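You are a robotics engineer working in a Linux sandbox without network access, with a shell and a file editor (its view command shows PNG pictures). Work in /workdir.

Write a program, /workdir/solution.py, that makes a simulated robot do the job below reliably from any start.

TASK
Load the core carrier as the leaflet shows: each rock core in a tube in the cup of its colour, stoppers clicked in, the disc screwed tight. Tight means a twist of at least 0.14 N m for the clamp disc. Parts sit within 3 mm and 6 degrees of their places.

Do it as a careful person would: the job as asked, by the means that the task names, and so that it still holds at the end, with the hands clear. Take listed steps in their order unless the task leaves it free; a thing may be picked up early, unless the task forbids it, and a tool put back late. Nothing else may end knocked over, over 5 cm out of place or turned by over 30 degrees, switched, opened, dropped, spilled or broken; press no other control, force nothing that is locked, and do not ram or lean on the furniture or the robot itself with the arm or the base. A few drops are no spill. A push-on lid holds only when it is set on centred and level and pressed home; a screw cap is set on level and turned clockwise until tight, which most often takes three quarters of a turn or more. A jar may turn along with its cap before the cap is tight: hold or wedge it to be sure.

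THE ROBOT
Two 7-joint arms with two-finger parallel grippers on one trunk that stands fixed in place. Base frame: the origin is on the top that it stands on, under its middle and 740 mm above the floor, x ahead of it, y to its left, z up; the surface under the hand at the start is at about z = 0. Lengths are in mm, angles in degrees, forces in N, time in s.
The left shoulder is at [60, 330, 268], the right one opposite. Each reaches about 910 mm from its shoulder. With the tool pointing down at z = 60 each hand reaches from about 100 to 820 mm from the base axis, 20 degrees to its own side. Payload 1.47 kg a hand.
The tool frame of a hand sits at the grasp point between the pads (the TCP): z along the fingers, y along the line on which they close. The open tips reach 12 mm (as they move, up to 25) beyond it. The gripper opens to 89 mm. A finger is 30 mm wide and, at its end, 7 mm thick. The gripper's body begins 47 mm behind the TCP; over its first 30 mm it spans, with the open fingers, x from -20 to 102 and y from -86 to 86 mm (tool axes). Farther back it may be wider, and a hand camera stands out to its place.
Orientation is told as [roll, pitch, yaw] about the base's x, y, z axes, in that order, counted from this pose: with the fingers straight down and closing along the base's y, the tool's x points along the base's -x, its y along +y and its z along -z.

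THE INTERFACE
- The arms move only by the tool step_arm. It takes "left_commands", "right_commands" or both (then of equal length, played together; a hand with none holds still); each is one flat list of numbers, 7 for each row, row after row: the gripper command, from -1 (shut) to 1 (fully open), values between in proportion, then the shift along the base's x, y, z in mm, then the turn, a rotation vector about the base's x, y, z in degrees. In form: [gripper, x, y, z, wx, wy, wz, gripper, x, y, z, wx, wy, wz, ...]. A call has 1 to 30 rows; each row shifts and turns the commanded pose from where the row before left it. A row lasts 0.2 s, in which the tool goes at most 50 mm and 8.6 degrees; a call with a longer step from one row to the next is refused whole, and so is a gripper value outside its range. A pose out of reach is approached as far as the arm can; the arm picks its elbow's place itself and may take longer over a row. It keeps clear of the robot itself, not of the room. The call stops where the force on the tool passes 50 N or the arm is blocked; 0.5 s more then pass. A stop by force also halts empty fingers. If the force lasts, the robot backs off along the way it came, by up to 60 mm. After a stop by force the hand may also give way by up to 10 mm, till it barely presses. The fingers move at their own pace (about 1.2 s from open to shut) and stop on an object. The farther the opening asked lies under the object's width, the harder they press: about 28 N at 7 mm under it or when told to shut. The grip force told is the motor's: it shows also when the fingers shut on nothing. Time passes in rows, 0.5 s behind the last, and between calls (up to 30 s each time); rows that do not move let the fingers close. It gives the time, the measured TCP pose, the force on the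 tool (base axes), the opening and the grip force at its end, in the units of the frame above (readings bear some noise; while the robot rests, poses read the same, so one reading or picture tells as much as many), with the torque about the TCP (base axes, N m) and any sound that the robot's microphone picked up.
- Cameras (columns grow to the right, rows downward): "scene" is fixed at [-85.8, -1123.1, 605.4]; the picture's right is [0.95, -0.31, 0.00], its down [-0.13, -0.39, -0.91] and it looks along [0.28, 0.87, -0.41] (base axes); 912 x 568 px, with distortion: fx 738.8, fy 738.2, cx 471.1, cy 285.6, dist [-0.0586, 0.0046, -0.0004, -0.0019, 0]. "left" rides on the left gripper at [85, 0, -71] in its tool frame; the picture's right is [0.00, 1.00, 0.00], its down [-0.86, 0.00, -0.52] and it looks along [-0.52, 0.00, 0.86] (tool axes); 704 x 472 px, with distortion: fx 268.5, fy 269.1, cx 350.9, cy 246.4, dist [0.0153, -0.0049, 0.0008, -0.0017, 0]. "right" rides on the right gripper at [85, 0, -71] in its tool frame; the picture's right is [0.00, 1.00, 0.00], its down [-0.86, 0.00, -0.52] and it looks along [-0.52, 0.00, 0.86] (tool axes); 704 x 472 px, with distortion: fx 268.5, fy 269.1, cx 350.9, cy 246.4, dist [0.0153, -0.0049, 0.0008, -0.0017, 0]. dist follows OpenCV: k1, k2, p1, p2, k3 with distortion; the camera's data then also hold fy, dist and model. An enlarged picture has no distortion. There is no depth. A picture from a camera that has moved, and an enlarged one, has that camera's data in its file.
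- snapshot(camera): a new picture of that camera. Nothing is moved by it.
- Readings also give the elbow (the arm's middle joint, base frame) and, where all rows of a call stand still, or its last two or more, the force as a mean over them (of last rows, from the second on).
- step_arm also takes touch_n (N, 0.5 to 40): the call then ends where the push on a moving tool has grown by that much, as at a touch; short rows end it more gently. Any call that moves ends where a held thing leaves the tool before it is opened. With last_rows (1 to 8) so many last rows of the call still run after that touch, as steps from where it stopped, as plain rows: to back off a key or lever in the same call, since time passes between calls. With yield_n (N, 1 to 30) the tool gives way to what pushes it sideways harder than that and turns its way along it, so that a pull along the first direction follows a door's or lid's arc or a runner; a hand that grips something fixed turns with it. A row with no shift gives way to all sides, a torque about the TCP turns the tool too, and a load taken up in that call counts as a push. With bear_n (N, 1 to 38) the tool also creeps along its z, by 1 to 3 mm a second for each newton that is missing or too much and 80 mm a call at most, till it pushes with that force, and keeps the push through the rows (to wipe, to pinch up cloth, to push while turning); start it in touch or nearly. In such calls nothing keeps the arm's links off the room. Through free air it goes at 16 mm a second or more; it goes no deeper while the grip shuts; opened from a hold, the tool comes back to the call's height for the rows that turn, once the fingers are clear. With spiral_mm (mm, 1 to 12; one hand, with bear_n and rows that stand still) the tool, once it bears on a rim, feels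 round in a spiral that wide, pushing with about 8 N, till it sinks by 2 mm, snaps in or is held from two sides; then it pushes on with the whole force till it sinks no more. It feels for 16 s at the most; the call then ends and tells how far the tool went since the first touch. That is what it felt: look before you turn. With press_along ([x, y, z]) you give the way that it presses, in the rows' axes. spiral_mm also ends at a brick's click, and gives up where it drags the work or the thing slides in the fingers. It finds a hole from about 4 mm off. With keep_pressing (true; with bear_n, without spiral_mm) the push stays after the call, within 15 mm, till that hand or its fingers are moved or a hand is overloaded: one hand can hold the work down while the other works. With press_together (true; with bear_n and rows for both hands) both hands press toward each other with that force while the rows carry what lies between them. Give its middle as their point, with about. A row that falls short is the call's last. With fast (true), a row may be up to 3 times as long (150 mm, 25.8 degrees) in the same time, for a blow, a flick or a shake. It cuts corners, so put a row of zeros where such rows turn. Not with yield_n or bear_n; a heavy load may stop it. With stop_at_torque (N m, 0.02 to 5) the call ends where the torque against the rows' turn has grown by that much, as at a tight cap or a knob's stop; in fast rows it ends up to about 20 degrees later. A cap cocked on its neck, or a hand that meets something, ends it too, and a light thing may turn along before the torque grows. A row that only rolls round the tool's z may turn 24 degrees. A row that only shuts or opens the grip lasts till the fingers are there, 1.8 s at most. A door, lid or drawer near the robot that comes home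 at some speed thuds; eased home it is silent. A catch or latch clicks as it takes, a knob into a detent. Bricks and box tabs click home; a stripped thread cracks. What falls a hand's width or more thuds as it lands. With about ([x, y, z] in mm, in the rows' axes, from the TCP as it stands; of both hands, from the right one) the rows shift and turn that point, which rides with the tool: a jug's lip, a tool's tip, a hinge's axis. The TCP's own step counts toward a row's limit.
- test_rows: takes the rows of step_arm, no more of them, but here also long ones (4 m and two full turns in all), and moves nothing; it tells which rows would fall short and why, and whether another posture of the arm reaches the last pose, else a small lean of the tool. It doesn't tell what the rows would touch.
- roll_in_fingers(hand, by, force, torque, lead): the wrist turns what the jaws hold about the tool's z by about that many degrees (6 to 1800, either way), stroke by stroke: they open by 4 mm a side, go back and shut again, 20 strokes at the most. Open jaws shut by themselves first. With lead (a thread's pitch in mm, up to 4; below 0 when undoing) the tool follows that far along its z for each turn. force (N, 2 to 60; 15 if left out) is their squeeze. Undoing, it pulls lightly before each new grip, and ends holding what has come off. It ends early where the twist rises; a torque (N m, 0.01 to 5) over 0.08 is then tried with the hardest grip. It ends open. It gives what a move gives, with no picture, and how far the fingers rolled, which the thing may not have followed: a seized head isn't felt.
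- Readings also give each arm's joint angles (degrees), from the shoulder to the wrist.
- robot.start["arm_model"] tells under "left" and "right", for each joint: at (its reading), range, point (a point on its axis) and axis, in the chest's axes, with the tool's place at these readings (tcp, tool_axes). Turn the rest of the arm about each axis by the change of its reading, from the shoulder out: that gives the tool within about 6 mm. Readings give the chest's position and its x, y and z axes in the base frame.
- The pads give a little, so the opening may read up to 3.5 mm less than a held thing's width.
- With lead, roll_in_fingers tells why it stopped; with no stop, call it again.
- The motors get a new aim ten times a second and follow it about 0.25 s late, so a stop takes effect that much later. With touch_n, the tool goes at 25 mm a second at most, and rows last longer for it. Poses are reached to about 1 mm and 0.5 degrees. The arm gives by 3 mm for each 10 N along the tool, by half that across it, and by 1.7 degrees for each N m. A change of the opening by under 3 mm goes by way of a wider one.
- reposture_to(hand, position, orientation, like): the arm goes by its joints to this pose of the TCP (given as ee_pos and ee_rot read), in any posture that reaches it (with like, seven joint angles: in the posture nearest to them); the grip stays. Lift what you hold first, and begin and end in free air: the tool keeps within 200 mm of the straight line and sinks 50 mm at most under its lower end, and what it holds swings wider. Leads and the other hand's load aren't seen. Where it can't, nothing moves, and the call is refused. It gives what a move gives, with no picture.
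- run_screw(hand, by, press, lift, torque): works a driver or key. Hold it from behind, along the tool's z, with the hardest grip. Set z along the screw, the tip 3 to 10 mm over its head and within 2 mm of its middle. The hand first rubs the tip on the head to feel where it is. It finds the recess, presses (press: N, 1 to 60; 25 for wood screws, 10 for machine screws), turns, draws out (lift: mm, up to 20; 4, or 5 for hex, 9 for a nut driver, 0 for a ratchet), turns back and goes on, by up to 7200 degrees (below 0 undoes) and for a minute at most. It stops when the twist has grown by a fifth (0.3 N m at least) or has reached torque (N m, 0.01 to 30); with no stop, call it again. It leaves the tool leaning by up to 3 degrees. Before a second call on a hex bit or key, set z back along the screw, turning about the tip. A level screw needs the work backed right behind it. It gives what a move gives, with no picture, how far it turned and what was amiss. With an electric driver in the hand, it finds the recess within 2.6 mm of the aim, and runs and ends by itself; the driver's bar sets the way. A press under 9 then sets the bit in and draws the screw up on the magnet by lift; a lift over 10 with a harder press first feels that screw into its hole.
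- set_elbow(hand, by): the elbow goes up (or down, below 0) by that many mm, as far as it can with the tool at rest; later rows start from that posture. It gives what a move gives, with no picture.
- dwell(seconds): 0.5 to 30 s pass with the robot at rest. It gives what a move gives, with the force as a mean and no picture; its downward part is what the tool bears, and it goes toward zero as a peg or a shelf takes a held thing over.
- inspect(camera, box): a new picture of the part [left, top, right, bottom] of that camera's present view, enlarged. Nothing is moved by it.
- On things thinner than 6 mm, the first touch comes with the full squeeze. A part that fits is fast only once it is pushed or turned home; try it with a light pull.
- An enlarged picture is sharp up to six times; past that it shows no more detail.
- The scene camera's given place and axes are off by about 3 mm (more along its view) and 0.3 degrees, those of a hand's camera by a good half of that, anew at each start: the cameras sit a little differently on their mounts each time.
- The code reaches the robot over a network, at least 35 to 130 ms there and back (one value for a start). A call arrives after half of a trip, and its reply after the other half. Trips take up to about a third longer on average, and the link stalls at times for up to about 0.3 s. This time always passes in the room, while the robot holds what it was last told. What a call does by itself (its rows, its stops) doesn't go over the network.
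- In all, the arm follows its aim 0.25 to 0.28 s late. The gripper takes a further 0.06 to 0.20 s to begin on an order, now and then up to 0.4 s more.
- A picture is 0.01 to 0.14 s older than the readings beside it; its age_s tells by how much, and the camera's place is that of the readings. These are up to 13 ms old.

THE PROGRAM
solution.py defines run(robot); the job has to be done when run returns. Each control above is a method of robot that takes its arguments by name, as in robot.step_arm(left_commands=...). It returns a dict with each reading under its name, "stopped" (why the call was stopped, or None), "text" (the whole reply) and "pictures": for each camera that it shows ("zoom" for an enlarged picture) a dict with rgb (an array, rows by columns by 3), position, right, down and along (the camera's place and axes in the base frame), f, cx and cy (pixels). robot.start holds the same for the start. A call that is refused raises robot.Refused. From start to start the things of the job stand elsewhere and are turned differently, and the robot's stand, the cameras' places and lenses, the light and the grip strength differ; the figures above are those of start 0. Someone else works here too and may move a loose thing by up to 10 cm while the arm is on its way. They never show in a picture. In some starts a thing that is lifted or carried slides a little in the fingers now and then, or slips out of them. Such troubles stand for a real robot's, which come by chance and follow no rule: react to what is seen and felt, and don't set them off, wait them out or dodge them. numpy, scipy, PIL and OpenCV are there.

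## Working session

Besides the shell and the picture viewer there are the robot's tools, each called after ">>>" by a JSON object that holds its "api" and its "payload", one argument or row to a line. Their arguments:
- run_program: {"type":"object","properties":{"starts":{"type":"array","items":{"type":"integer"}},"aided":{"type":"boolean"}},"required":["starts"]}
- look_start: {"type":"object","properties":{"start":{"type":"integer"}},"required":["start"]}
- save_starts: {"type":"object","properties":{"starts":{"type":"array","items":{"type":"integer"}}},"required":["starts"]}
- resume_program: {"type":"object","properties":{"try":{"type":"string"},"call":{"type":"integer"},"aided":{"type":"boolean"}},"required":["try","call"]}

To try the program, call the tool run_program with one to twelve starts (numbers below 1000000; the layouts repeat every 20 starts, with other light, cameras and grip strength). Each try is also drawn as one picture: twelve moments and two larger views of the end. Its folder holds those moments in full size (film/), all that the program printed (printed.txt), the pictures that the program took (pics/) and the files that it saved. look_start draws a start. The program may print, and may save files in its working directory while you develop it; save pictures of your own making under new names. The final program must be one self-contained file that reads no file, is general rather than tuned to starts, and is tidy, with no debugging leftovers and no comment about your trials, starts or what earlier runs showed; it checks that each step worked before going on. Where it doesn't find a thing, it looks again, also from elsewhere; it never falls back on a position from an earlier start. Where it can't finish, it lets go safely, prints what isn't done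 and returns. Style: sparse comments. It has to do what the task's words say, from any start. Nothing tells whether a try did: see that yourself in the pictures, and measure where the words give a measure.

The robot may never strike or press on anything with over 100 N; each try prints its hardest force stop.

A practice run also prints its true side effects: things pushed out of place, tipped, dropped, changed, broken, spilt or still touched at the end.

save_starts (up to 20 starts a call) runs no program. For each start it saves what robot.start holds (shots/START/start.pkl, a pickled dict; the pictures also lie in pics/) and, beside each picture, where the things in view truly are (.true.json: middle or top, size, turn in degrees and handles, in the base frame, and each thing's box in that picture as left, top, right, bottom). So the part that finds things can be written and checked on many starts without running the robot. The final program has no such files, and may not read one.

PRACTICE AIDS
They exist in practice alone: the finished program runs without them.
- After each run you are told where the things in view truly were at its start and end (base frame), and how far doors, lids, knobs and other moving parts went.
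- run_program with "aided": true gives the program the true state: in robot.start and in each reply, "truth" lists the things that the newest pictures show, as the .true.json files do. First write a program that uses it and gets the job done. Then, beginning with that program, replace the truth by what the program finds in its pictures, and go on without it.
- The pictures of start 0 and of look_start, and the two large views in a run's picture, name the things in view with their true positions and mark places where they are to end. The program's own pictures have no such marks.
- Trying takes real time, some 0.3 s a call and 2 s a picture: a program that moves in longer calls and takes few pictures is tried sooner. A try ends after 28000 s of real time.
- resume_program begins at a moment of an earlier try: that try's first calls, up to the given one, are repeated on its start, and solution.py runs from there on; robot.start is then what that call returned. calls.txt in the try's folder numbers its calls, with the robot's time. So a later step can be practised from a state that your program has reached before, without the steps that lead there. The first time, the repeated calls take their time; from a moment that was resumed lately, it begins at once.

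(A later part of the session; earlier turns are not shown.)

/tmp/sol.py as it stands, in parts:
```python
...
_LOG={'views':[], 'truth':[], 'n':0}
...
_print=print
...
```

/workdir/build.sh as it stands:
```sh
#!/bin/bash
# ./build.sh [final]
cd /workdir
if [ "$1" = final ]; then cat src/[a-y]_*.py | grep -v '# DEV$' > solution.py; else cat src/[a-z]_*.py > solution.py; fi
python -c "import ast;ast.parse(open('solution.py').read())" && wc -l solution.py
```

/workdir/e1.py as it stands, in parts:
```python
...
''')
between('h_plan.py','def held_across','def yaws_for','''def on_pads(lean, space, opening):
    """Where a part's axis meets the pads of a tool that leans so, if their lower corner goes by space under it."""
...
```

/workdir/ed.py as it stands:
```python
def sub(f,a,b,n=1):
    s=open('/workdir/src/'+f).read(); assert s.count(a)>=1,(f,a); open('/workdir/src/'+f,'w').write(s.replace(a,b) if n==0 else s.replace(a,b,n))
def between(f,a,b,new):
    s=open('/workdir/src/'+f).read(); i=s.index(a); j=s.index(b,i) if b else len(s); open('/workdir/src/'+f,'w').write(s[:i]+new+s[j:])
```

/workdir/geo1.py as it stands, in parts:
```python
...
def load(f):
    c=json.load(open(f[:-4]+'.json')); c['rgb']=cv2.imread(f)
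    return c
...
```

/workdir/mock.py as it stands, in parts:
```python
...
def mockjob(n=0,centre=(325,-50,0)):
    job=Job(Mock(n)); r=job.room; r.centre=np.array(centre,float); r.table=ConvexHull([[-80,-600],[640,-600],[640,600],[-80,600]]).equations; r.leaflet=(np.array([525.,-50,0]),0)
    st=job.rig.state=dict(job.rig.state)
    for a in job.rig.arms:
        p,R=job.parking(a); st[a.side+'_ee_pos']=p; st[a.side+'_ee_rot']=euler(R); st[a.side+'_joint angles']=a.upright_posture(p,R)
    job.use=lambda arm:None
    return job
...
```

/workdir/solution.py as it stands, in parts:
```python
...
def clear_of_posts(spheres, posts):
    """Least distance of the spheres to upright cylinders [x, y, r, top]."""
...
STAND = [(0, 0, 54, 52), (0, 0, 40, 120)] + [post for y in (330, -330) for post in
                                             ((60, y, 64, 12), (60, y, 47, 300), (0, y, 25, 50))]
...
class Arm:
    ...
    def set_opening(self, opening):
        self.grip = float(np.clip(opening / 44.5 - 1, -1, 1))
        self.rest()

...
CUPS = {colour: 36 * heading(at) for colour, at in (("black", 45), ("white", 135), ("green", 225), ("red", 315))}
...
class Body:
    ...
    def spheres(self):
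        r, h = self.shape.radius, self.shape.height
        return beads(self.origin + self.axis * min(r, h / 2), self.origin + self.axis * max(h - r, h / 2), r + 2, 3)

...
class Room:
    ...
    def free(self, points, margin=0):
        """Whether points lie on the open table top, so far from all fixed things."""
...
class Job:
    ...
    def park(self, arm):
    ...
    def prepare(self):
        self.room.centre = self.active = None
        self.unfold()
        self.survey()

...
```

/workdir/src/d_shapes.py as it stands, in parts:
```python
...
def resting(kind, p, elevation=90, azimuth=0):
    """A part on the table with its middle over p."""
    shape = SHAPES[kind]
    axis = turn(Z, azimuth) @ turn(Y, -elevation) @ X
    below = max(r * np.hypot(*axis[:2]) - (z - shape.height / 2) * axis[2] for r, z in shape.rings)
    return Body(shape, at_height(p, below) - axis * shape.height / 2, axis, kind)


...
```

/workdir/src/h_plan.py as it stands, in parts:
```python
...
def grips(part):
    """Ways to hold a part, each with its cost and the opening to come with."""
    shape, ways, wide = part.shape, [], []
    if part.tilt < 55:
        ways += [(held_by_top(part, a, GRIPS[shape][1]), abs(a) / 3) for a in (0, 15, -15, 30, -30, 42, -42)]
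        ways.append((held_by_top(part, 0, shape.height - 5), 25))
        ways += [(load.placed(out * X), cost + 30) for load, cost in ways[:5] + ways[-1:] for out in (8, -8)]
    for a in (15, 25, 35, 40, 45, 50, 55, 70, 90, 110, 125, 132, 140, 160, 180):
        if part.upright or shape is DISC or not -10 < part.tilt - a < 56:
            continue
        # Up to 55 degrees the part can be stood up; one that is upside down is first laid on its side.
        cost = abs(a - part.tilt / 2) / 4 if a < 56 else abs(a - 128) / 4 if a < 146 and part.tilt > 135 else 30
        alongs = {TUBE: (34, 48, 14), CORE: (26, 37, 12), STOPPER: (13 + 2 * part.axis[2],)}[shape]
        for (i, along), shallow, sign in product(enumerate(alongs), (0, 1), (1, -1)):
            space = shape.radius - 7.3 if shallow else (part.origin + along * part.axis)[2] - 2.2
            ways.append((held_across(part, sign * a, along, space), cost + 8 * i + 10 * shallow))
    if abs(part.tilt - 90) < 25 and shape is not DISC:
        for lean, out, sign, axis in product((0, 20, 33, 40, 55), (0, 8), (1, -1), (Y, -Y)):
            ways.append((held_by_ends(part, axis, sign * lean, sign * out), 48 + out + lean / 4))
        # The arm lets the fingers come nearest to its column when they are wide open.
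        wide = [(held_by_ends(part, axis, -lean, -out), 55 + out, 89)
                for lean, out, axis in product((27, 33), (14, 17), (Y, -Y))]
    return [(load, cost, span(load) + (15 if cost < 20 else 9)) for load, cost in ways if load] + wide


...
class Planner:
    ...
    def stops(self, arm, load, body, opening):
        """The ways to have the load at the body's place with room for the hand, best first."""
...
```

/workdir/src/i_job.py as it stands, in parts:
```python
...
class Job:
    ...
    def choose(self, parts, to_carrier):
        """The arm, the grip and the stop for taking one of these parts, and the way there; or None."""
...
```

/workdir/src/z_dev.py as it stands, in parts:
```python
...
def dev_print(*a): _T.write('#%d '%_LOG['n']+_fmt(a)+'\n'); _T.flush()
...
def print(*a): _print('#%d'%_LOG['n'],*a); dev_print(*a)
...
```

View /workdir/runs/033_start114/film.png

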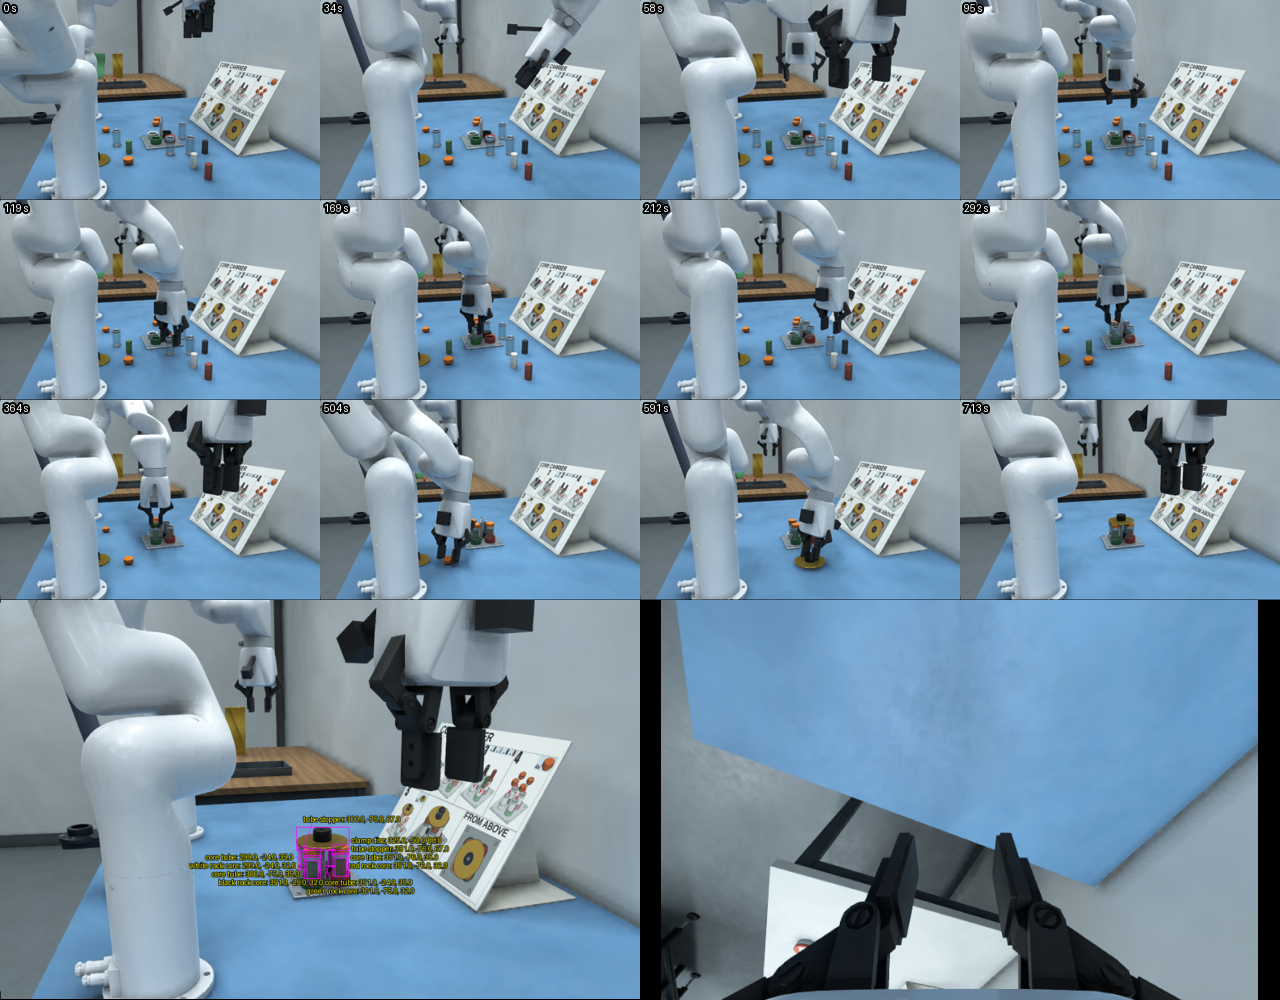

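>>> {"api": "run_program", "payload": {
  "starts": [100,101,102,103,104,105,106,107,108,109]
}}

```text
start 100: the program ran to its end; ended at 645 s after 472 calls; force stops 0; side effects: none; picture: runs/034_start100/film.png
truly, at the start (base frame, mm): core tube middle [242.0, 213.0, 29.0], turned 106.0 degrees; red rock core middle [404.0, -4.0, 22.0], turned 14.0 degrees; core tube middle [468.0, 37.0, 29.0], turned 140.0 degrees; black rock core middle [265.0, -213.0, 22.0], turned 125.0 degrees; core tube middle [452.0, 267.0, 29.0], turned -48.0 degrees; white rock core middle [270.0, -256.0, 22.0], turned 45.0 degrees; core tube middle [222.0, 67.0, 29.0], turned -47.0 degrees; green rock core middle [275.0, -129.0, 22.0], turned 121.0 degrees; tube stopper middle [211.0, 161.0, 10.0], turned 31.0 degrees; tube stopper middle [393.0, 56.0, 10.0], turned -133.0 degrees; tube stopper middle [223.0, -78.0, 10.0], turned -105.0 degrees; tube stopper middle [423.0, -154.0, 10.0], turned -44.0 degrees; clamp disc middle [362.0, -305.0, 12.0], turned 81.0 degrees; core carrier leaflet middle [614.0, -50.0, 133.0], turned -90.0 degrees
truly, at the end (base frame, mm): core tube middle [299.0, -24.0, 35.0], turned 106.0 degrees; red rock core middle [350.0, -76.0, 32.0], turned -7.0 degrees; core tube middle [300.0, -75.0, 35.0], turned 140.0 degrees; black rock core middle [351.0, -25.0, 32.0], turned 88.0 degrees; core tube middle [350.0, -75.0, 35.0], turned -81.0 degrees; white rock core middle [300.0, -25.0, 32.0], turned 76.0 degrees; core tube middle [350.0, -25.0, 35.0], turned -78.0 degrees; green rock core middle [299.0, -75.0, 32.0], turned 76.0 degrees; tube stopper middle [350.0, -25.0, 67.0], turned 0.0 degrees; tube stopper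 middle [299.0, -24.0, 67.0], turned -132.0 degrees; tube stopper middle [350.0, -75.0, 67.0], turned -89.0 degrees; tube stopper middle [300.0, -75.0, 67.0], turned -29.0 degrees; clamp disc middle [325.0, -50.0, 88.0], turned 126.0 degrees
The carrier is loaded and clamped.

start 101: the program ran to its end; ended at 642 s after 453 calls; force stops 0; side effects: none; picture: runs/034_start101/film.png
truly, at the start (base frame, mm): core tube middle [164.0, -70.0, 29.0], turned -167.0 degrees; red rock core middle [245.0, -183.0, 22.0], turned -169.0 degrees; core tube middle [246.0, -3.0, 29.0], turned 34.0 degrees; black rock core middle [358.0, -170.0, 22.0], turned -143.0 degrees; core tube middle [413.0, -14.0, 29.0], turned -92.0 degrees; white rock core middle [401.0, 29.0, 22.0], turned 111.0 degrees; core tube middle [441.0, -79.0, 29.0], turned -16.0 degrees; green rock core middle [51.0, -90.0, 22.0], turned -103.0 degrees; tube stopper middle [151.0, 0.0, 10.0], turned -174.0 degrees; tube stopper middle [89.0, 102.0, 10.0], turned 41.0 degrees; tube stopper middle [282.0, 126.0, 10.0], turned -64.0 degrees; tube stopper middle [458.0, -168.0, 10.0], turned 141.0 degrees; clamp disc middle [511.0, -319.0, 12.0], turned 54.0 degrees; core carrier leaflet middle [604.0, -17.0, 133.0], turned -89.0 degrees
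truly, at the end (base frame, mm): core tube middle [351.0, -24.0, 35.0], turned 163.0 degrees; red rock core middle [351.0, -75.0, 32.0], turned 131.0 degrees; core tube middle [300.0, -24.0, 35.0], turned 109.0 degrees; black rock core middle [350.0, -24.0, 32.0], turned -121.0 degrees; core tube middle [351.0, -76.0, 35.0], turned 149.0 degrees; white rock core middle [299.0, -24.0, 32.0], turned 172.0 degrees; core tube middle [299.0, -75.0, 35.0], turned 0.0 degrees; green rock core middle [299.0, -74.0, 32.0], turned -8.0 degrees; tube stopper middle [351.0, -24.0, 67.0], turned 171.0 degrees; tube stopper middle [300.0, -24.0, 67.0], turned -109.0 degrees; tube stopper middle [351.0, -76.0, 67.0], turned 11.0 degrees; tube stopper middle [299.0, -75.0, 67.0], turned 142.0 degrees; clamp disc middle [325.0, -50.0, 88.0], turned 106.0 degrees
The carrier is loaded and clamped.

start 102: the program ran to its end; ended at 613 s after 444 calls; force stops 0; side effects: none; picture: runs/034_start102/film.png
truly, at the start (base frame, mm): core tube middle [147.0, -96.0, 29.0], turned -82.0 degrees; red rock core middle [448.0, -220.0, 22.0], turned 123.0 degrees; core tube middle [422.0, 24.0, 29.0], turned 122.0 degrees; black rock core middle [268.0, -162.0, 22.0], turned 17.0 degrees; core tube middle [368.0, 53.0, 29.0], turned 104.0 degrees; white rock core middle [448.0, -133.0, 22.0], turned -72.0 degrees; green rock core middle [223.0, -44.0, 22.0], turned 19.0 degrees; tube stopper middle [277.0, 48.0, 10.0], turned -122.0 degrees; tube stopper middle [268.0, 217.0, 10.0], turned 138.0 degrees; tube stopper middle [485.0, 41.0, 10.0], turned 100.0 degrees; tube stopper middle [407.0, 106.0, 10.0], turned -75.0 degrees; clamp disc middle [311.0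, -331.0, 12.0], turned -46.0 degrees; core carrier leaflet middle [614.0, -50.0, 133.0], turned -90.0 degrees
truly, at the end (base frame, mm): core tube middle [351.0, -76.0, 35.0], turned -52.0 degrees; red rock core middle [350.0, -76.0, 32.0], turned 89.0 degrees; core tube middle [299.0, -76.0, 35.0], turned 122.0 degrees; black rock core middle [350.0, -24.0, 32.0], turned -24.0 degrees; core tube middle [350.0, -25.0, 35.0], turned 104.0 degrees; white rock core middle [300.0, -24.0, 32.0], turned 7.0 degrees; core tube middle [300.0, -25.0, 35.0], turned -70.0 degrees; green rock core middle [300.0, -75.0, 32.0], turned -27.0 degrees; tube stopper middle [350.0, -25.0, 67.0], turned -137.0 degrees; tube stopper middle [300.0, -25.0, 67.0], turned 18.0 degrees; tube stopper middle [351.0, -76.0, 67.0], turned 85.0 degrees; tube stopper middle [299.0, -76.0, 67.0], turned -74.0 degrees; clamp disc middle [325.0, -50.0, 88.0], turned -51.0 degrees
The carrier is loaded and clamped.

start 103: the program ran to its end; ended at 627 s after 445 calls; force stops 0; side effects: none; picture: runs/034_start103/film.png
truly, at the start (base frame, mm): core tube middle [230.0, 244.0, 29.0], turned 25.0 degrees; red rock core middle [229.0, -164.0, 22.0], turned -35.0 degrees; core tube middle [143.0, 175.0, 29.0], turned -65.0 degrees; black rock core middle [426.0, -235.0, 22.0], turned 87.0 degrees; white rock core middle [358.0, -32.0, 22.0], turned 125.0 degrees; core tube middle [365.0, 31.0, 29.0], turned -53.0 degrees; green rock core middle [265.0, -213.0, 22.0], turned -127.0 degrees; tube stopper middle [286.0, 173.0, 10.0], turned -55.0 degrees; tube stopper middle [190.0, 26.0, 10.0], turned 40.0 degrees; tube stopper middle [309.0, 26.0, 10.0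], turned 154.0 degrees; tube stopper middle [451.0, 238.0, 10.0], turned 176.0 degrees; clamp disc middle [236.0, -321.0, 12.0], turned 106.0 degrees; core carrier leaflet middle [564.0, -50.0, 133.0], turned -90.0 degrees
truly, at the end (base frame, mm): core tube middle [301.0, -76.0, 35.0], turned 55.0 degrees; red rock core middle [301.0, -75.0, 32.0], turned 28.0 degrees; core tube middle [249.0, -25.0, 35.0], turned 97.0 degrees; black rock core middle [301.0, -26.0, 32.0], turned 83.0 degrees; core tube middle [301.0, -25.0, 35.0], turned 63.0 degrees; white rock core middle [250.0, -25.0, 32.0], turned -178.0 degrees; core tube middle [250.0, -76.0, 35.0], turned -38.0 degrees; green rock core middle [250.0, -75.0, 32.0], turned -97.0 degrees; tube stopper middle [301.0, -76.0, 67.0], turned 20.0 degrees; tube stopper middle [250.0, -76.0, 67.0], turned 10.0 degrees; tube stopper middle [301.0, -25.0, 67.0], turned 140.0 degrees; tube stopper middle [249.0, -25.0, 67.0], turned 146.0 degrees; clamp disc middle [275.0, -50.0, 88.0], turned 15.0 degrees
The carrier is loaded and clamped.

start 104: the program ran to its end; ended at 725 s after 536 calls; force stops 0; side effects: none; picture: runs/034_start104/film.png
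truly, at the start (base frame, mm): core tube middle [180.0, 297.0, 29.0], turned -132.0 degrees; red rock core middle [342.0, -80.0, 22.0], turned -13.0 degrees; core tube middle [368.0, 390.0, 29.0], turned -106.0 degrees; black rock core middle [103.0, -103.0, 22.0], turned 101.0 degrees; core tube middle [241.0, 216.0, 29.0], turned -129.0 degrees; white rock core middle [440.0, -90.0, 22.0], turned 107.0 degrees; core tube middle [255.0, 291.0, 29.0], turned 147.0 degrees; green rock core middle [155.0, -31.0, 22.0], turned 158.0 degrees; tube stopper middle [351.0, 450.0, 10.0], turned 101.0 degrees; tube stopper middle [522.0, 270.0, 10.0], turned 69.0 degrees; tube stopper middle [433.0, 130.0, 10.0], turned 161.0 degrees; tube stopper middle [196.0, 111.0, 10.0], turned -112.0 degrees; clamp disc middle [409.0, -273.0, 12.0], turned 58.0 degrees; core carrier leaflet middle [611.0, -8.0, 133.0], turned -89.0 degrees
truly, at the end (base frame, mm): core tube middle [350.0, 76.0, 35.0], turned -72.0 degrees; red rock core middle [350.0, 26.0, 32.0], turned 3.0 degrees; core tube middle [350.0, 25.0, 35.0], turned 161.0 degrees; black rock core middle [350.0, 75.0, 32.0], turned -172.0 degrees; core tube middle [299.0, 76.0, 35.0], turned -144.0 degrees; white rock core middle [298.0, 76.0, 32.0], turned 101.0 degrees; core tube middle [299.0, 24.0, 35.0], turned 28.0 degrees; green rock core middle [300.0, 25.0, 32.0], turned 131.0 degrees; tube stopper middle [350.0, 25.0, 67.0], turned 41.0 degrees; tube stopper middle [350.0, 76.0, 67.0], turned -51.0 degrees; tube stopper middle [299.0, 76.0, 67.0], turned 146.0 degrees; tube stopper middle [299.0, 24.0, 67.0], turned -7.0 degrees; clamp disc middle [325.0, 50.0, 88.0], turned 109.0 degrees
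Trying again: the tube slipped out of the fingers
The carrier is loaded and clamped.

start 105: the program ran to its end; ended at 684 s after 496 calls; force stops 0; side effects: none; picture: runs/034_start105/film.png
truly, at the start (base frame, mm): core tube middle [292.0, 62.0, 29.0], turned 131.0 degrees; red rock core middle [229.0, -319.0, 22.0], turned -179.0 degrees; core tube middle [383.0, 29.0, 29.0], turned -143.0 degrees; black rock core middle [279.0, -359.0, 22.0], turned 166.0 degrees; core tube middle [420.0, 304.0, 29.0], turned 167.0 degrees; core tube middle [310.0, 359.0, 29.0], turned -136.0 degrees; green rock core middle [222.0, 96.0, 22.0], turned 143.0 degrees; tube stopper middle [374.0, 83.0, 10.0], turned 1.0 degrees; tube stopper middle [441.0, -91.0, 10.0], turned -130.0 degrees; tube stopper middle [426.0, 86.0, 10.0], turned 72.0 degrees; clamp disc middle [318.0, -219.0, 12.0], turned -113.0 degrees; core carrier leaflet middle [614.0, -50.0, 133.0], turned -90.0 degrees
truly, at the end (base frame, mm): core tube middle [299.0, -76.0, 35.0], turned 117.0 degrees; red rock core middle [349.0, -75.0, 32.0], turned 151.0 degrees; core tube middle [350.0, -25.0, 35.0], turned -146.0 degrees; black rock core middle [351.0, -25.0, 32.0], turned -133.0 degrees; core tube middle [350.0, -75.0, 35.0], turned 122.0 degrees; white rock core middle [300.0, -24.0, 32.0], turned -137.0 degrees; core tube middle [300.0, -24.0, 35.0], turned 180.0 degrees; green rock core middle [299.0, -75.0, 32.0], turned 99.0 degrees; tube stopper middle [350.0, -75.0, 67.0], turned -84.0 degrees; tube stopper middle [299.0, -76.0, 67.0], turned 1.0 degrees; tube stopper middle [300.0, -24.0, 67.0], turned 162.0 degrees; clamp disc middle [325.0, -50.0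, 88.0], turned -98.0 degrees
The carrier is loaded and clamped.

start 106: the program ran to its end; ended at 1235 s after 1823 calls; force stops 0; side effects: none; picture: runs/034_start106/film.png
truly, at the start (base frame, mm): core tube middle [355.0, 247.0, 29.0], turned -64.0 degrees; red rock core middle [333.0, -278.0, 22.0], turned 99.0 degrees; black rock core middle [344.0, -157.0, 22.0], turned 4.0 degrees; core tube middle [455.0, 151.0, 29.0], turned -51.0 degrees; white rock core middle [356.0, -47.0, 22.0], turned -177.0 degrees; core tube middle [464.0, 298.0, 29.0], turned -71.0 degrees; green rock core middle [404.0, -94.0, 22.0], turned -22.0 degrees; tube stopper middle [201.0, 88.0, 10.0], turned -132.0 degrees; tube stopper middle [382.0, 166.0, 10.0], turned -126.0 degrees; tube stopper middle [324.0, 128.0, 10.0], turned 66.0 degrees; tube stopper middle [405.0, 84.0, 10.0], turned 57.0 degrees; clamp disc middle [168.0, -135.0, 12.0], turned -162.0 degrees; core carrier leaflet middle [610.0, 64.0, 133.0], turned -88.0 degrees
truly, at the end (base frame, mm): core tube middle [350.0, 24.0, 35.0], turned -93.0 degrees; red rock core middle [333.0, -278.0, 22.0], turned 99.0 degrees; core tube middle [78.0, 75.0, 14.0], turned 59.0 degrees; black rock core middle [344.0, -157.0, 22.0], turned 4.0 degrees; core tube middle [300.0, 75.0, 35.0], turned -66.0 degrees; white rock core middle [356.0, -47.0, 22.0], turned -177.0 degrees; core tube middle [300.0, 25.0, 35.0], turned 150.0 degrees; green rock core middle [404.0, -94.0, 22.0], turned -22.0 degrees; tube stopper middle [261.0, 200.0, 10.0], turned -133.0 degrees; tube stopper middle [382.0, 166.0, 10.0], turned -126.0 degrees; tube stopper middle [324.0, 128.0, 10.0], turned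 66.0 degrees; tube stopper middle [405.0, 84.0, 10.0], turned 57.0 degrees; clamp disc middle [168.0, -135.0, 12.0], turned -162.0 degrees
Trying again: the tube slipped out of the fingers
Trying again: no hand gets at the tube
Trying again: no hand gets at the tube
Trying again: no hand gets at the tube
Trying again: no hand gets at the tube
Trying again: no hand gets at the tube
Trying again: no hand gets at the tube
Trying again: no hand gets at the tube
Trying again: no hand gets at the tube
Trying again: no hand gets at the tube
Trying again: no hand gets at the tube
Trying again: no hand gets at the tube
Trying again: no hand gets at the tube
Trying again: no hand gets at the tube
Trying again: no hand gets at the tube
Trying again: no hand gets at the tube
Trying again: no hand gets at the tube
Trying again: no hand gets at the tube
Trying again: no hand gets at the tube
Trying again: no hand gets at the tube
Not done: tube in the black cup, core in the black cup, core in the white cup, core in the green cup, core in the red cup, stopper in the black cup, stopper in the white cup, stopper in the green cup, stopper in the red cup, disc screwed tight

start 107: the program ran to its end; ended at 693 s after 512 calls; force stops 0; side effects: none; picture: runs/034_start107/film.png
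truly, at the start (base frame, mm): core tube middle [353.0, 171.0, 29.0], turned 84.0 degrees; red rock core middle [54.0, -144.0, 22.0], turned -60.0 degrees; core tube middle [337.0, 90.0, 29.0], turned 85.0 degrees; black rock core middle [259.0, -139.0, 22.0], turned -29.0 degrees; core tube middle [182.0, 332.0, 29.0], turned 74.0 degrees; white rock core middle [155.0, 78.0, 22.0], turned -155.0 degrees; core tube middle [385.0, 248.0, 29.0], turned -22.0 degrees; green rock core middle [153.0, -154.0, 22.0], turned 156.0 degrees; tube stopper middle [307.0, 415.0, 10.0], turned -123.0 degrees; tube stopper middle [262.0, 214.0, 10.0], turned 170.0 degrees; tube stopper middle [212.0, 94.0, 10.0], turned -107.0 degrees; tube stopper middle [149.0, -77.0, 10.0], turned 75.0 degrees; clamp disc middle [233.0, -307.0, 12.0], turned -162.0 degrees; core carrier leaflet middle [540.0, -36.0, 133.0], turned -92.0 degrees
truly, at the end (base frame, mm): core tube middle [301.0, 26.0, 35.0], turned 84.0 degrees; red rock core middle [300.0, -25.0, 32.0], turned -104.0 degrees; core tube middle [250.0, -26.0, 35.0], turned 85.0 degrees; black rock core middle [301.0, 25.0, 32.0], turned -67.0 degrees; core tube middle [250.0, 26.0, 35.0], turned 29.0 degrees; core tube middle [301.0, -26.0, 35.0], turned -62.0 degrees; tube stopper middle [250.0, -26.0, 67.0], turned 87.0 degrees; tube stopper middle [301.0, 26.0, 67.0], turned 65.0 degrees; tube stopper middle [301.0, -26.0, 67.0], turned -77.0 degrees; tube stopper middle [250.0, 26.0, 67.0], turned 105.0 degrees; clamp disc middle [275.0, 0.0, 88.0], turned -95.0 degrees
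Trying again: the left hand fell 165 mm short: None
The carrier is loaded and clamped.

start 108: the program ran to its end; ended at 834 s after 615 calls; force stops 0; side effects: none; picture: runs/034_start108/film.png
truly, at the start (base frame, mm): core tube middle [364.0, 15.0, 29.0], turned 166.0 degrees; red rock core middle [139.0, -441.0, 22.0], turned -65.0 degrees; core tube middle [298.0, -26.0, 29.0], turned -95.0 degrees; black rock core middle [438.0, -241.0, 22.0], turned -84.0 degrees; core tube middle [364.0, 177.0, 29.0], turned 90.0 degrees; white rock core middle [298.0, -337.0, 22.0], turned 39.0 degrees; core tube middle [454.0, -154.0, 29.0], turned 44.0 degrees; green rock core middle [207.0, -21.0, 22.0], turned -82.0 degrees; tube stopper middle [468.0, 141.0, 10.0], turned 108.0 degrees; tube stopper middle [401.0, -55.0, 10.0], turned -36.0 degrees; tube stopper middle [200.0, 39.0, 10.0], turned 146.0 degrees; tube stopper middle [250.0, 104.0, 10.0], turned 141.0 degrees; clamp disc middle [97.0, -116.0, 12.0], turned 46.0 degrees; core carrier leaflet middle [610.0, -125.0, 133.0], turned -93.0 degrees
truly, at the end (base frame, mm): core tube middle [299.0, -175.0, 35.0], turned 151.0 degrees; red rock core middle [350.0, -175.0, 32.0], turned -42.0 degrees; core tube middle [350.0, -175.0, 35.0], turned 34.0 degrees; black rock core middle [350.0, -124.0, 32.0], turned -71.0 degrees; core tube middle [300.0, -125.0, 35.0], turned 76.0 degrees; white rock core middle [300.0, -125.0, 32.0], turned 18.0 degrees; core tube middle [351.0, -125.0, 35.0], turned 43.0 degrees; green rock core middle [300.0, -175.0, 32.0], turned -128.0 degrees; tube stopper middle [351.0, -125.0, 67.0], turned -36.0 degrees; tube stopper middle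 [300.0, -125.0, 67.0], turned 164.0 degrees; tube stopper middle [299.0, -175.0, 67.0], turned 81.0 degrees; clamp disc middle [325.0, -150.0, 88.0], turned 46.0 degrees
Trying again: the tube slipped out of the fingers
Trying again: the stopper is not between the fingers
The carrier is loaded and clamped.

start 109: the program ran to its end; ended at 683 s after 467 calls; force stops 0; side effects: none; picture: runs/034_start109/film.png
truly, at the start (base frame, mm): core tube middle [403.0, 216.0, 29.0], turned 172.0 degrees; red rock core middle [459.0, 27.0, 22.0], turned 32.0 degrees; core tube middle [353.0, 99.0, 29.0], turned 113.0 degrees; black rock core middle [341.0, 168.0, 22.0], turned -66.0 degrees; white rock core middle [399.0, -207.0, 22.0], turned -21.0 degrees; core tube middle [302.0, -133.0, 29.0], turned 114.0 degrees; green rock core middle [285.0, -204.0, 22.0], turned -80.0 degrees; tube stopper middle [204.0, -1.0, 10.0], turned 36.0 degrees; tube stopper middle [254.0, 254.0, 10.0], turned 109.0 degrees; tube stopper middle [405.0, -1.0, 10.0], turned -10.0 degrees; tube stopper middle [416.0, -68.0, 10.0], turned 161.0 degrees; clamp disc middle [337.0, -319.0, 12.0], turned -168.0 degrees; core carrier leaflet middle [614.0, 62.0, 133.0], turned -88.0 degrees
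truly, at the end (base frame, mm): core tube middle [300.0, 26.0, 35.0], turned 143.0 degrees; red rock core middle [351.0, -26.0, 32.0], turned 3.0 degrees; core tube middle [300.0, -26.0, 35.0], turned 97.0 degrees; black rock core middle [350.0, 25.0, 32.0], turned -139.0 degrees; core tube middle [351.0, -26.0, 35.0], turned -73.0 degrees; white rock core middle [300.0, 26.0, 32.0], turned 74.0 degrees; core tube middle [350.0, 26.0, 35.0], turned 114.0 degrees; green rock core middle [300.0, -25.0, 32.0], turned -123.0 degrees; tube stopper middle [350.0, 26.0, 67.0], turned 21.0 degrees; tube stopper middle [351.0, -26.0, 67.0], turned 169.0 degrees; tube stopper middle [300.0, 26.0, 67.0], turned 101.0 degrees; tube stopper middle [300.0, -26.0, 67.0], turned 176.0 degrees; clamp disc middle [325.0, 0.0, 88.0], turned 98.0 degrees
The carrier is loaded and clamped.
```

```bash
cd /workdir; ls runs/034_start106/pics | wc -l; python - <<'EOF'
import cv2,glob,os,numpy as np
fs=sorted(glob.glob('/workdir/runs/034_start106/pics/*zoom.png'),key=lambda f:int(os.path.basename(f).split('_')[0]))
import json
for f in fs[15:45]:
    c=json.load(open(f[:-4]+'.json')); print(os.path.basename(f),np.round(c['position']),end='; ')
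EOF
```

```text
390
230_zoom.png [529. 107. 170.]; 235_zoom.png [529. 108. 131.]; 241_zoom.png [361.  13. 171.]; 249_zoom.png [358.  14. 196.]; 259_zoom.png [546. 318. 171.]; 262_zoom.png [546. 320. 131.]; 268_zoom.png [238. -37. 171.]; 280_zoom.png [239. -37. 197.]; 329_zoom.png [224. 167. 170.]; 335_zoom.png [224. 168. 105.]; 341_zoom.png [283. 282. 172.]; 
```

View /workdir/runs/034_start106/film.png

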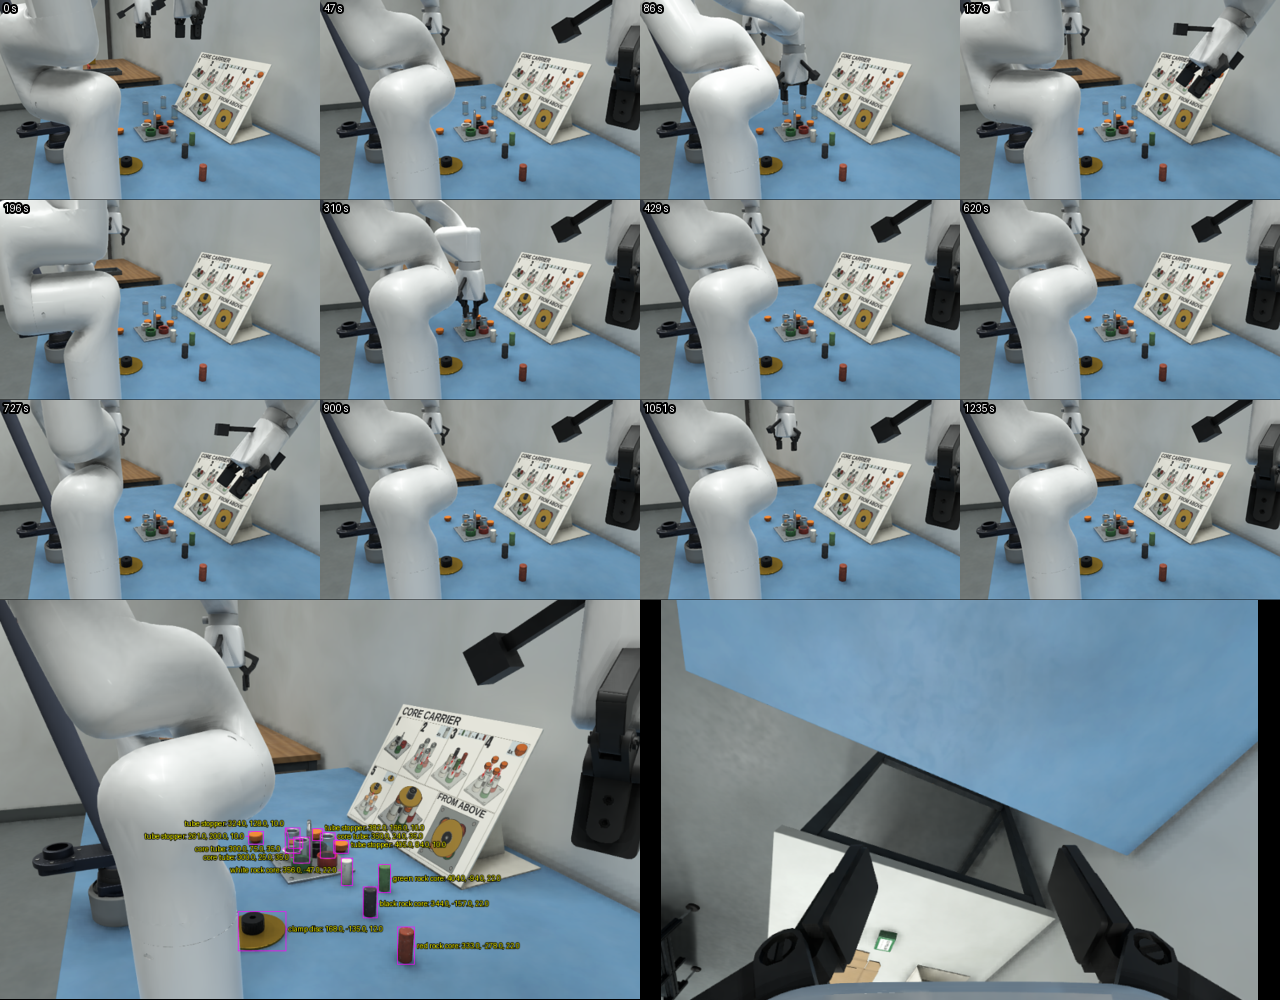

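```bash
cd /workdir && cat > t17.py <<'EOF'
from mock import *
job=mockjob(6,(325,50,0)); r=job.room; r.leaflet=(np.array([520.,60,0]),2)
r.filled={'black':0,'white':1,'green':1,'red':1}
others=[resting(k,np.array([*p,0.])) for k,p in [('red',(333,-278)),('black',(344,-157)),('white',(356,-47)),('green',(404,-94)),('stopper',(261,200)),('stopper',(382,166)),('stopper',(324,128)),('stopper',(405,84)),('disc',(168,-135))]]
for az in range(0,360,30):
    b=resting('tube',np.array([78,75,0.]),0,az); r.parts=others+[b]; t=time.time()
    n=sum(len(job.planner.stops(a,l,b,o)) for a in job.rig.arms for l,c,o in grips(b))
    c=job.choose([b],True)
    print(az,n,round(time.time()-t,1),c and (c[0].side,c[1].origin,c[1].axis,'lean',round(np.degrees(np.arccos(-c[2].pose[1][2,2]))),c[2].opening))
EOF
python t17.py; python - <<'EOF'
import cv2,glob,os,numpy as np,json
fs=sorted(glob.glob('/workdir/runs/034_start106/pics/*zoom.png'),key=lambda f:int(os.path.basename(f).split('_')[0]))
ims=[]
for f in fs[:15]:
    c=json.load(open(f[:-4]+'.json')); 
    if c['position'][0]<230 and int(os.path.basename(f).split('_')[0])>130:
        print(os.path.basename(f),np.round(c['position']),np.round(c['right'],2)); ims.append(cv2.resize(cv2.imread(f),(400,270)))
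cv2.imwrite('/workdir/pics/z.png',np.hstack(ims[:3]))
EOF
awk '$1>340 && $1<460{print $4}' runs/034_start106/calls.txt | uniq -c | tr '\n' ' ' | tr -s ' ' | cut -c1-900
```

```text
0 112 1.1 ('right', array([20.16,  0.  , 43.54]), array([-0.71,  0.  , -0.71]), 'lean', 45, 43)
30 110 1.3 ('left', array([20.16,  0.  , 43.54]), array([-0.71,  0.  , -0.71]), 'lean', 45, 43)
60 54 1.2 ('right', array([-25.48,   0.  ,  39.  ]), array([ 0.82,  0.  , -0.57]), 'lean', 35, 43)
90 42 1.4 ('right', array([-31.95,   0.  ,  29.58]), array([ 0.94,  0.  , -0.34]), 'lean', 20, 37)
120 56 1.4 ('left', array([48.  ,  0.  , 13.25]), array([-1.,  0., -0.]), 'lean', 0, 37)
150 14 1.9 ('right', array([ 0.  , 29.  , 14.82]), array([-0., -1., -0.]), 'lean', 20, 67)
180 2 1.5 ('right', array([ 0.  , 29.  , 14.82]), array([-0., -1., -0.]), 'lean', 20, 67)
210 8 2.6 None
240 28 1.3 ('right', array([-3.51, 29.  , 16.21]), array([-0., -1., -0.]), 'lean', 40, 67)
270 36 1.3 ('left', array([  0.  , -29.  ,  14.82]), array([0., 1., 0.]), 'lean', 20, 67)
300 48 1.2 ('right', array([26.58,  0.  , 56.27]), array([-0.64,  0.  , -0.77]), 'lean', 50, 43)
330 98 1.2 ('right', array([20.16,  0.  , 43.54]), array([-0.71,  0.  , -0.71]), 'lean', 45, 43)
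168_zoom.png [197.  35. 192.] [-0.3  -0.95 -0.01]
176_zoom.png [ 83. 159. 194.] [ 1.   -0.04 -0.  ]
181_zoom.png [ 30.  47. 192.] [-0.46  0.89  0.  ]
 14 test_rows 2 step_arm 1 test_rows 2 step_arm 1 snapshot 1 test_rows 2 step_arm 1 snapshot 1 test_rows 2 step_arm 1 snapshot 1 test_rows 2 step_arm 1 snapshot 1 test_rows 1 step_arm 1 reposture_to 1 test_rows 2 step_arm 1 test_rows 2 step_arm 1 snapshot 1 test_rows 2 step_arm 1 snapshot 1 test_rows 2 step_arm 1 snapshot 1 test_rows 2 step_arm 1 snapshot 1 test_rows 1 step_arm 1 reposture_to 37 test_rows 2 step_arm 1 test_rows 2 step_arm 1 snapshot 1 test_rows 2 step_arm 1 snapshot 1 test_rows 2 step_arm 1 snapshot 1 test_rows 2 step_arm 1 snapshot 1 test_rows 1 step_arm 1 reposture_to 1 test_rows 2 step_arm 1 test_rows 
```

View /workdir/pics/z.png

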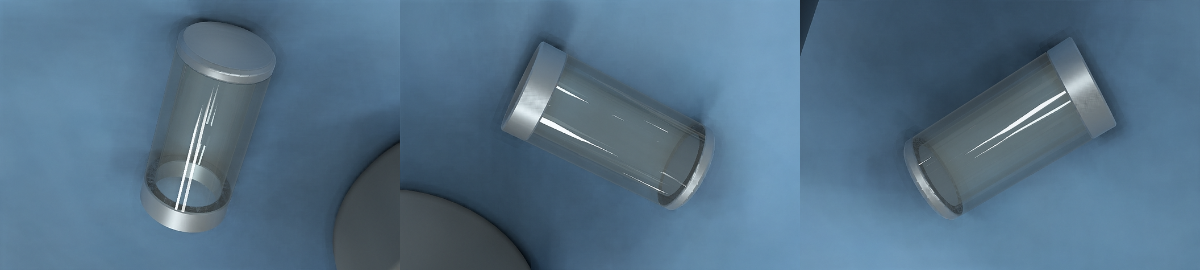

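```bash
cd /workdir && python - <<'EOF'
from ed import *
sub('h_plan.py','or not -10 < part.tilt - a < 56:','or abs(part.tilt - a) > 56:')
sub('h_plan.py','''        cost = abs(a - part.tilt / 2) / 4 if a < 56 else abs(a - 128) / 4 if a < 146 and part.tilt > 135 else 30
''','''        cost = abs(a - part.tilt / 2) / 4 if a < 56 else 30 + abs(a - part.tilt) / 10
        if 56 < a < 146 and part.tilt > 135:
            cost = abs(a - 128) / 4
''')
EOF
python t17.py | sed -n 5,10p
cat > ex_cov.py <<'EOF'
def run(robot):
    job=Job(robot); job.prepare(); r=job.room; job.park(job.active); r.filled=dict.fromkeys(CUPS,0)
    for a in job.rig.arms: a.set_opening(89)
    job.use=lambda arm:None
    rng=np.random.default_rng(3); n=bad=0; t0=_time.time()
    while n<110:
        p=np.array([rng.uniform(-70,190),rng.uniform(-520,520),0]); kind=rng.choice(['tube','tube','red','red','stopper']); az=int(rng.uniform(0,360))
        b=replace(resting(str(kind),p,0,az),studied=True); r.parts=[]
        if not r.free(p) or clear_of_posts(b.spheres(),STAND)<-3: continue
        n+=1; r.parts=[b]; job.active=None
        dev_print('CASE',kind,p,az); n1=_LOG['n']; c=job.choose([b],True)
        dev_print('RESULT',kind,round(p[0]),round(p[1]),az,_LOG['n']-n1,bool(c))
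        if not c: bad+=1; _print(kind,round(p[0]),round(p[1]),az,_LOG['n']-n1,end=' | ')
    _print(bad,'of',n)
EOF
./build.sh; cat ex_cov.py >> solution.py
```

```text
120 58 1.7 ('left', array([48.  ,  0.  , 13.25]), array([-1.,  0., -0.]), 'lean', 0, 37)
150 62 2.3 ('right', array([-28.82,   0.  ,  -3.25]), array([0.74, 0.  , 0.67]), 'lean', 42, 37)
180 82 2.1 ('left', array([31.95,  0.  ,  6.33]), array([-0.94,  0.  ,  0.34]), 'lean', 20, 37)
210 80 1.7 ('right', array([31.95,  0.  ,  6.33]), array([-0.94,  0.  ,  0.34]), 'lean', 20, 37)
240 52 1.8 ('right', array([31.95,  0.  ,  6.33]), array([-0.94,  0.  ,  0.34]), 'lean', 20, 37)
270 42 1.8 ('right', array([31.95,  0.  ,  6.33]), array([-0.94,  0.  ,  0.34]), 'lean', 20, 37)
1995 solution.py
```

>>> {"api": "run_program", "payload": {
  "starts": [60],
  "aided": true
}}

```text
start 60: the program ran to its end; ended at 349 s after 799 calls; force stops 0; side effects: none; picture: runs/035_start60/film.png
truly, at the start (base frame, mm): core tube middle [242.0, 213.0, 29.0], turned 106.0 degrees; red rock core middle [404.0, -4.0, 22.0], turned 14.0 degrees; core tube middle [468.0, 37.0, 29.0], turned 140.0 degrees; black rock core middle [265.0, -213.0, 22.0], turned 125.0 degrees; core tube middle [452.0, 267.0, 29.0], turned -48.0 degrees; white rock core middle [270.0, -256.0, 22.0], turned 45.0 degrees; core tube middle [222.0, 67.0, 29.0], turned -47.0 degrees; green rock core middle [275.0, -130.0, 22.0], turned 121.0 degrees; tube stopper middle [211.0, 161.0, 10.0], turned 31.0 degrees; tube stopper middle [393.0, 56.0, 10.0], turned -133.0 degrees; tube stopper middle [223.0, -78.0, 10.0], turned -105.0 degrees; tube stopper middle [423.0, -154.0, 10.0], turned -44.0 degrees; clamp disc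 middle [362.0, -305.0, 12.0], turned 81.0 degrees; core carrier leaflet middle [614.0, -50.0, 133.0], turned -90.0 degrees
truly, at the end (base frame, mm): core tube middle [242.0, 213.0, 29.0], turned 106.0 degrees; red rock core middle [404.0, -4.0, 22.0], turned 14.0 degrees; core tube middle [468.0, 37.0, 29.0], turned 140.0 degrees; black rock core middle [265.0, -213.0, 22.0], turned 125.0 degrees; core tube middle [452.0, 267.0, 29.0], turned -48.0 degrees; white rock core middle [270.0, -256.0, 22.0], turned 45.0 degrees; core tube middle [222.0, 67.0, 29.0], turned -47.0 degrees; green rock core middle [275.0, -130.0, 22.0], turned 121.0 degrees; tube stopper middle [211.0, 161.0, 10.0], turned 31.0 degrees; tube stopper middle [393.0, 56.0, 10.0], turned -133.0 degrees; tube stopper middle [223.0, -78.0, 10.0], turned -105.0 degrees; tube stopper middle [423.0, -154.0, 10.0], turned -44.0 degrees; clamp disc middle [362.0, -305.0, 12.0], turned 81.0 degrees
tube -48 -274 209 0 | stopper -46 -70 172 0 | tube -28 244 140 8 | tube 64 -72 211 86 | red -23 257 270 0 | red -20 -298 45 0 | tube 26 93 240 15 | red 66 57 71 8 | stopper -43 -60 254 0 | tube 35 -244 253 0 | stopper 38 222 265 0 | red -21 -366 4 0 | tube -18 104 174 1 | stopper 143 -302 167 27 | stopper 140 314 327 15 | tube 9 -251 213 6 | red 1 91 192 57 | tube -47 305 20 0 | tube 18 -83 266 0 | tube -60 -325 284 0 | 20 of 110
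```

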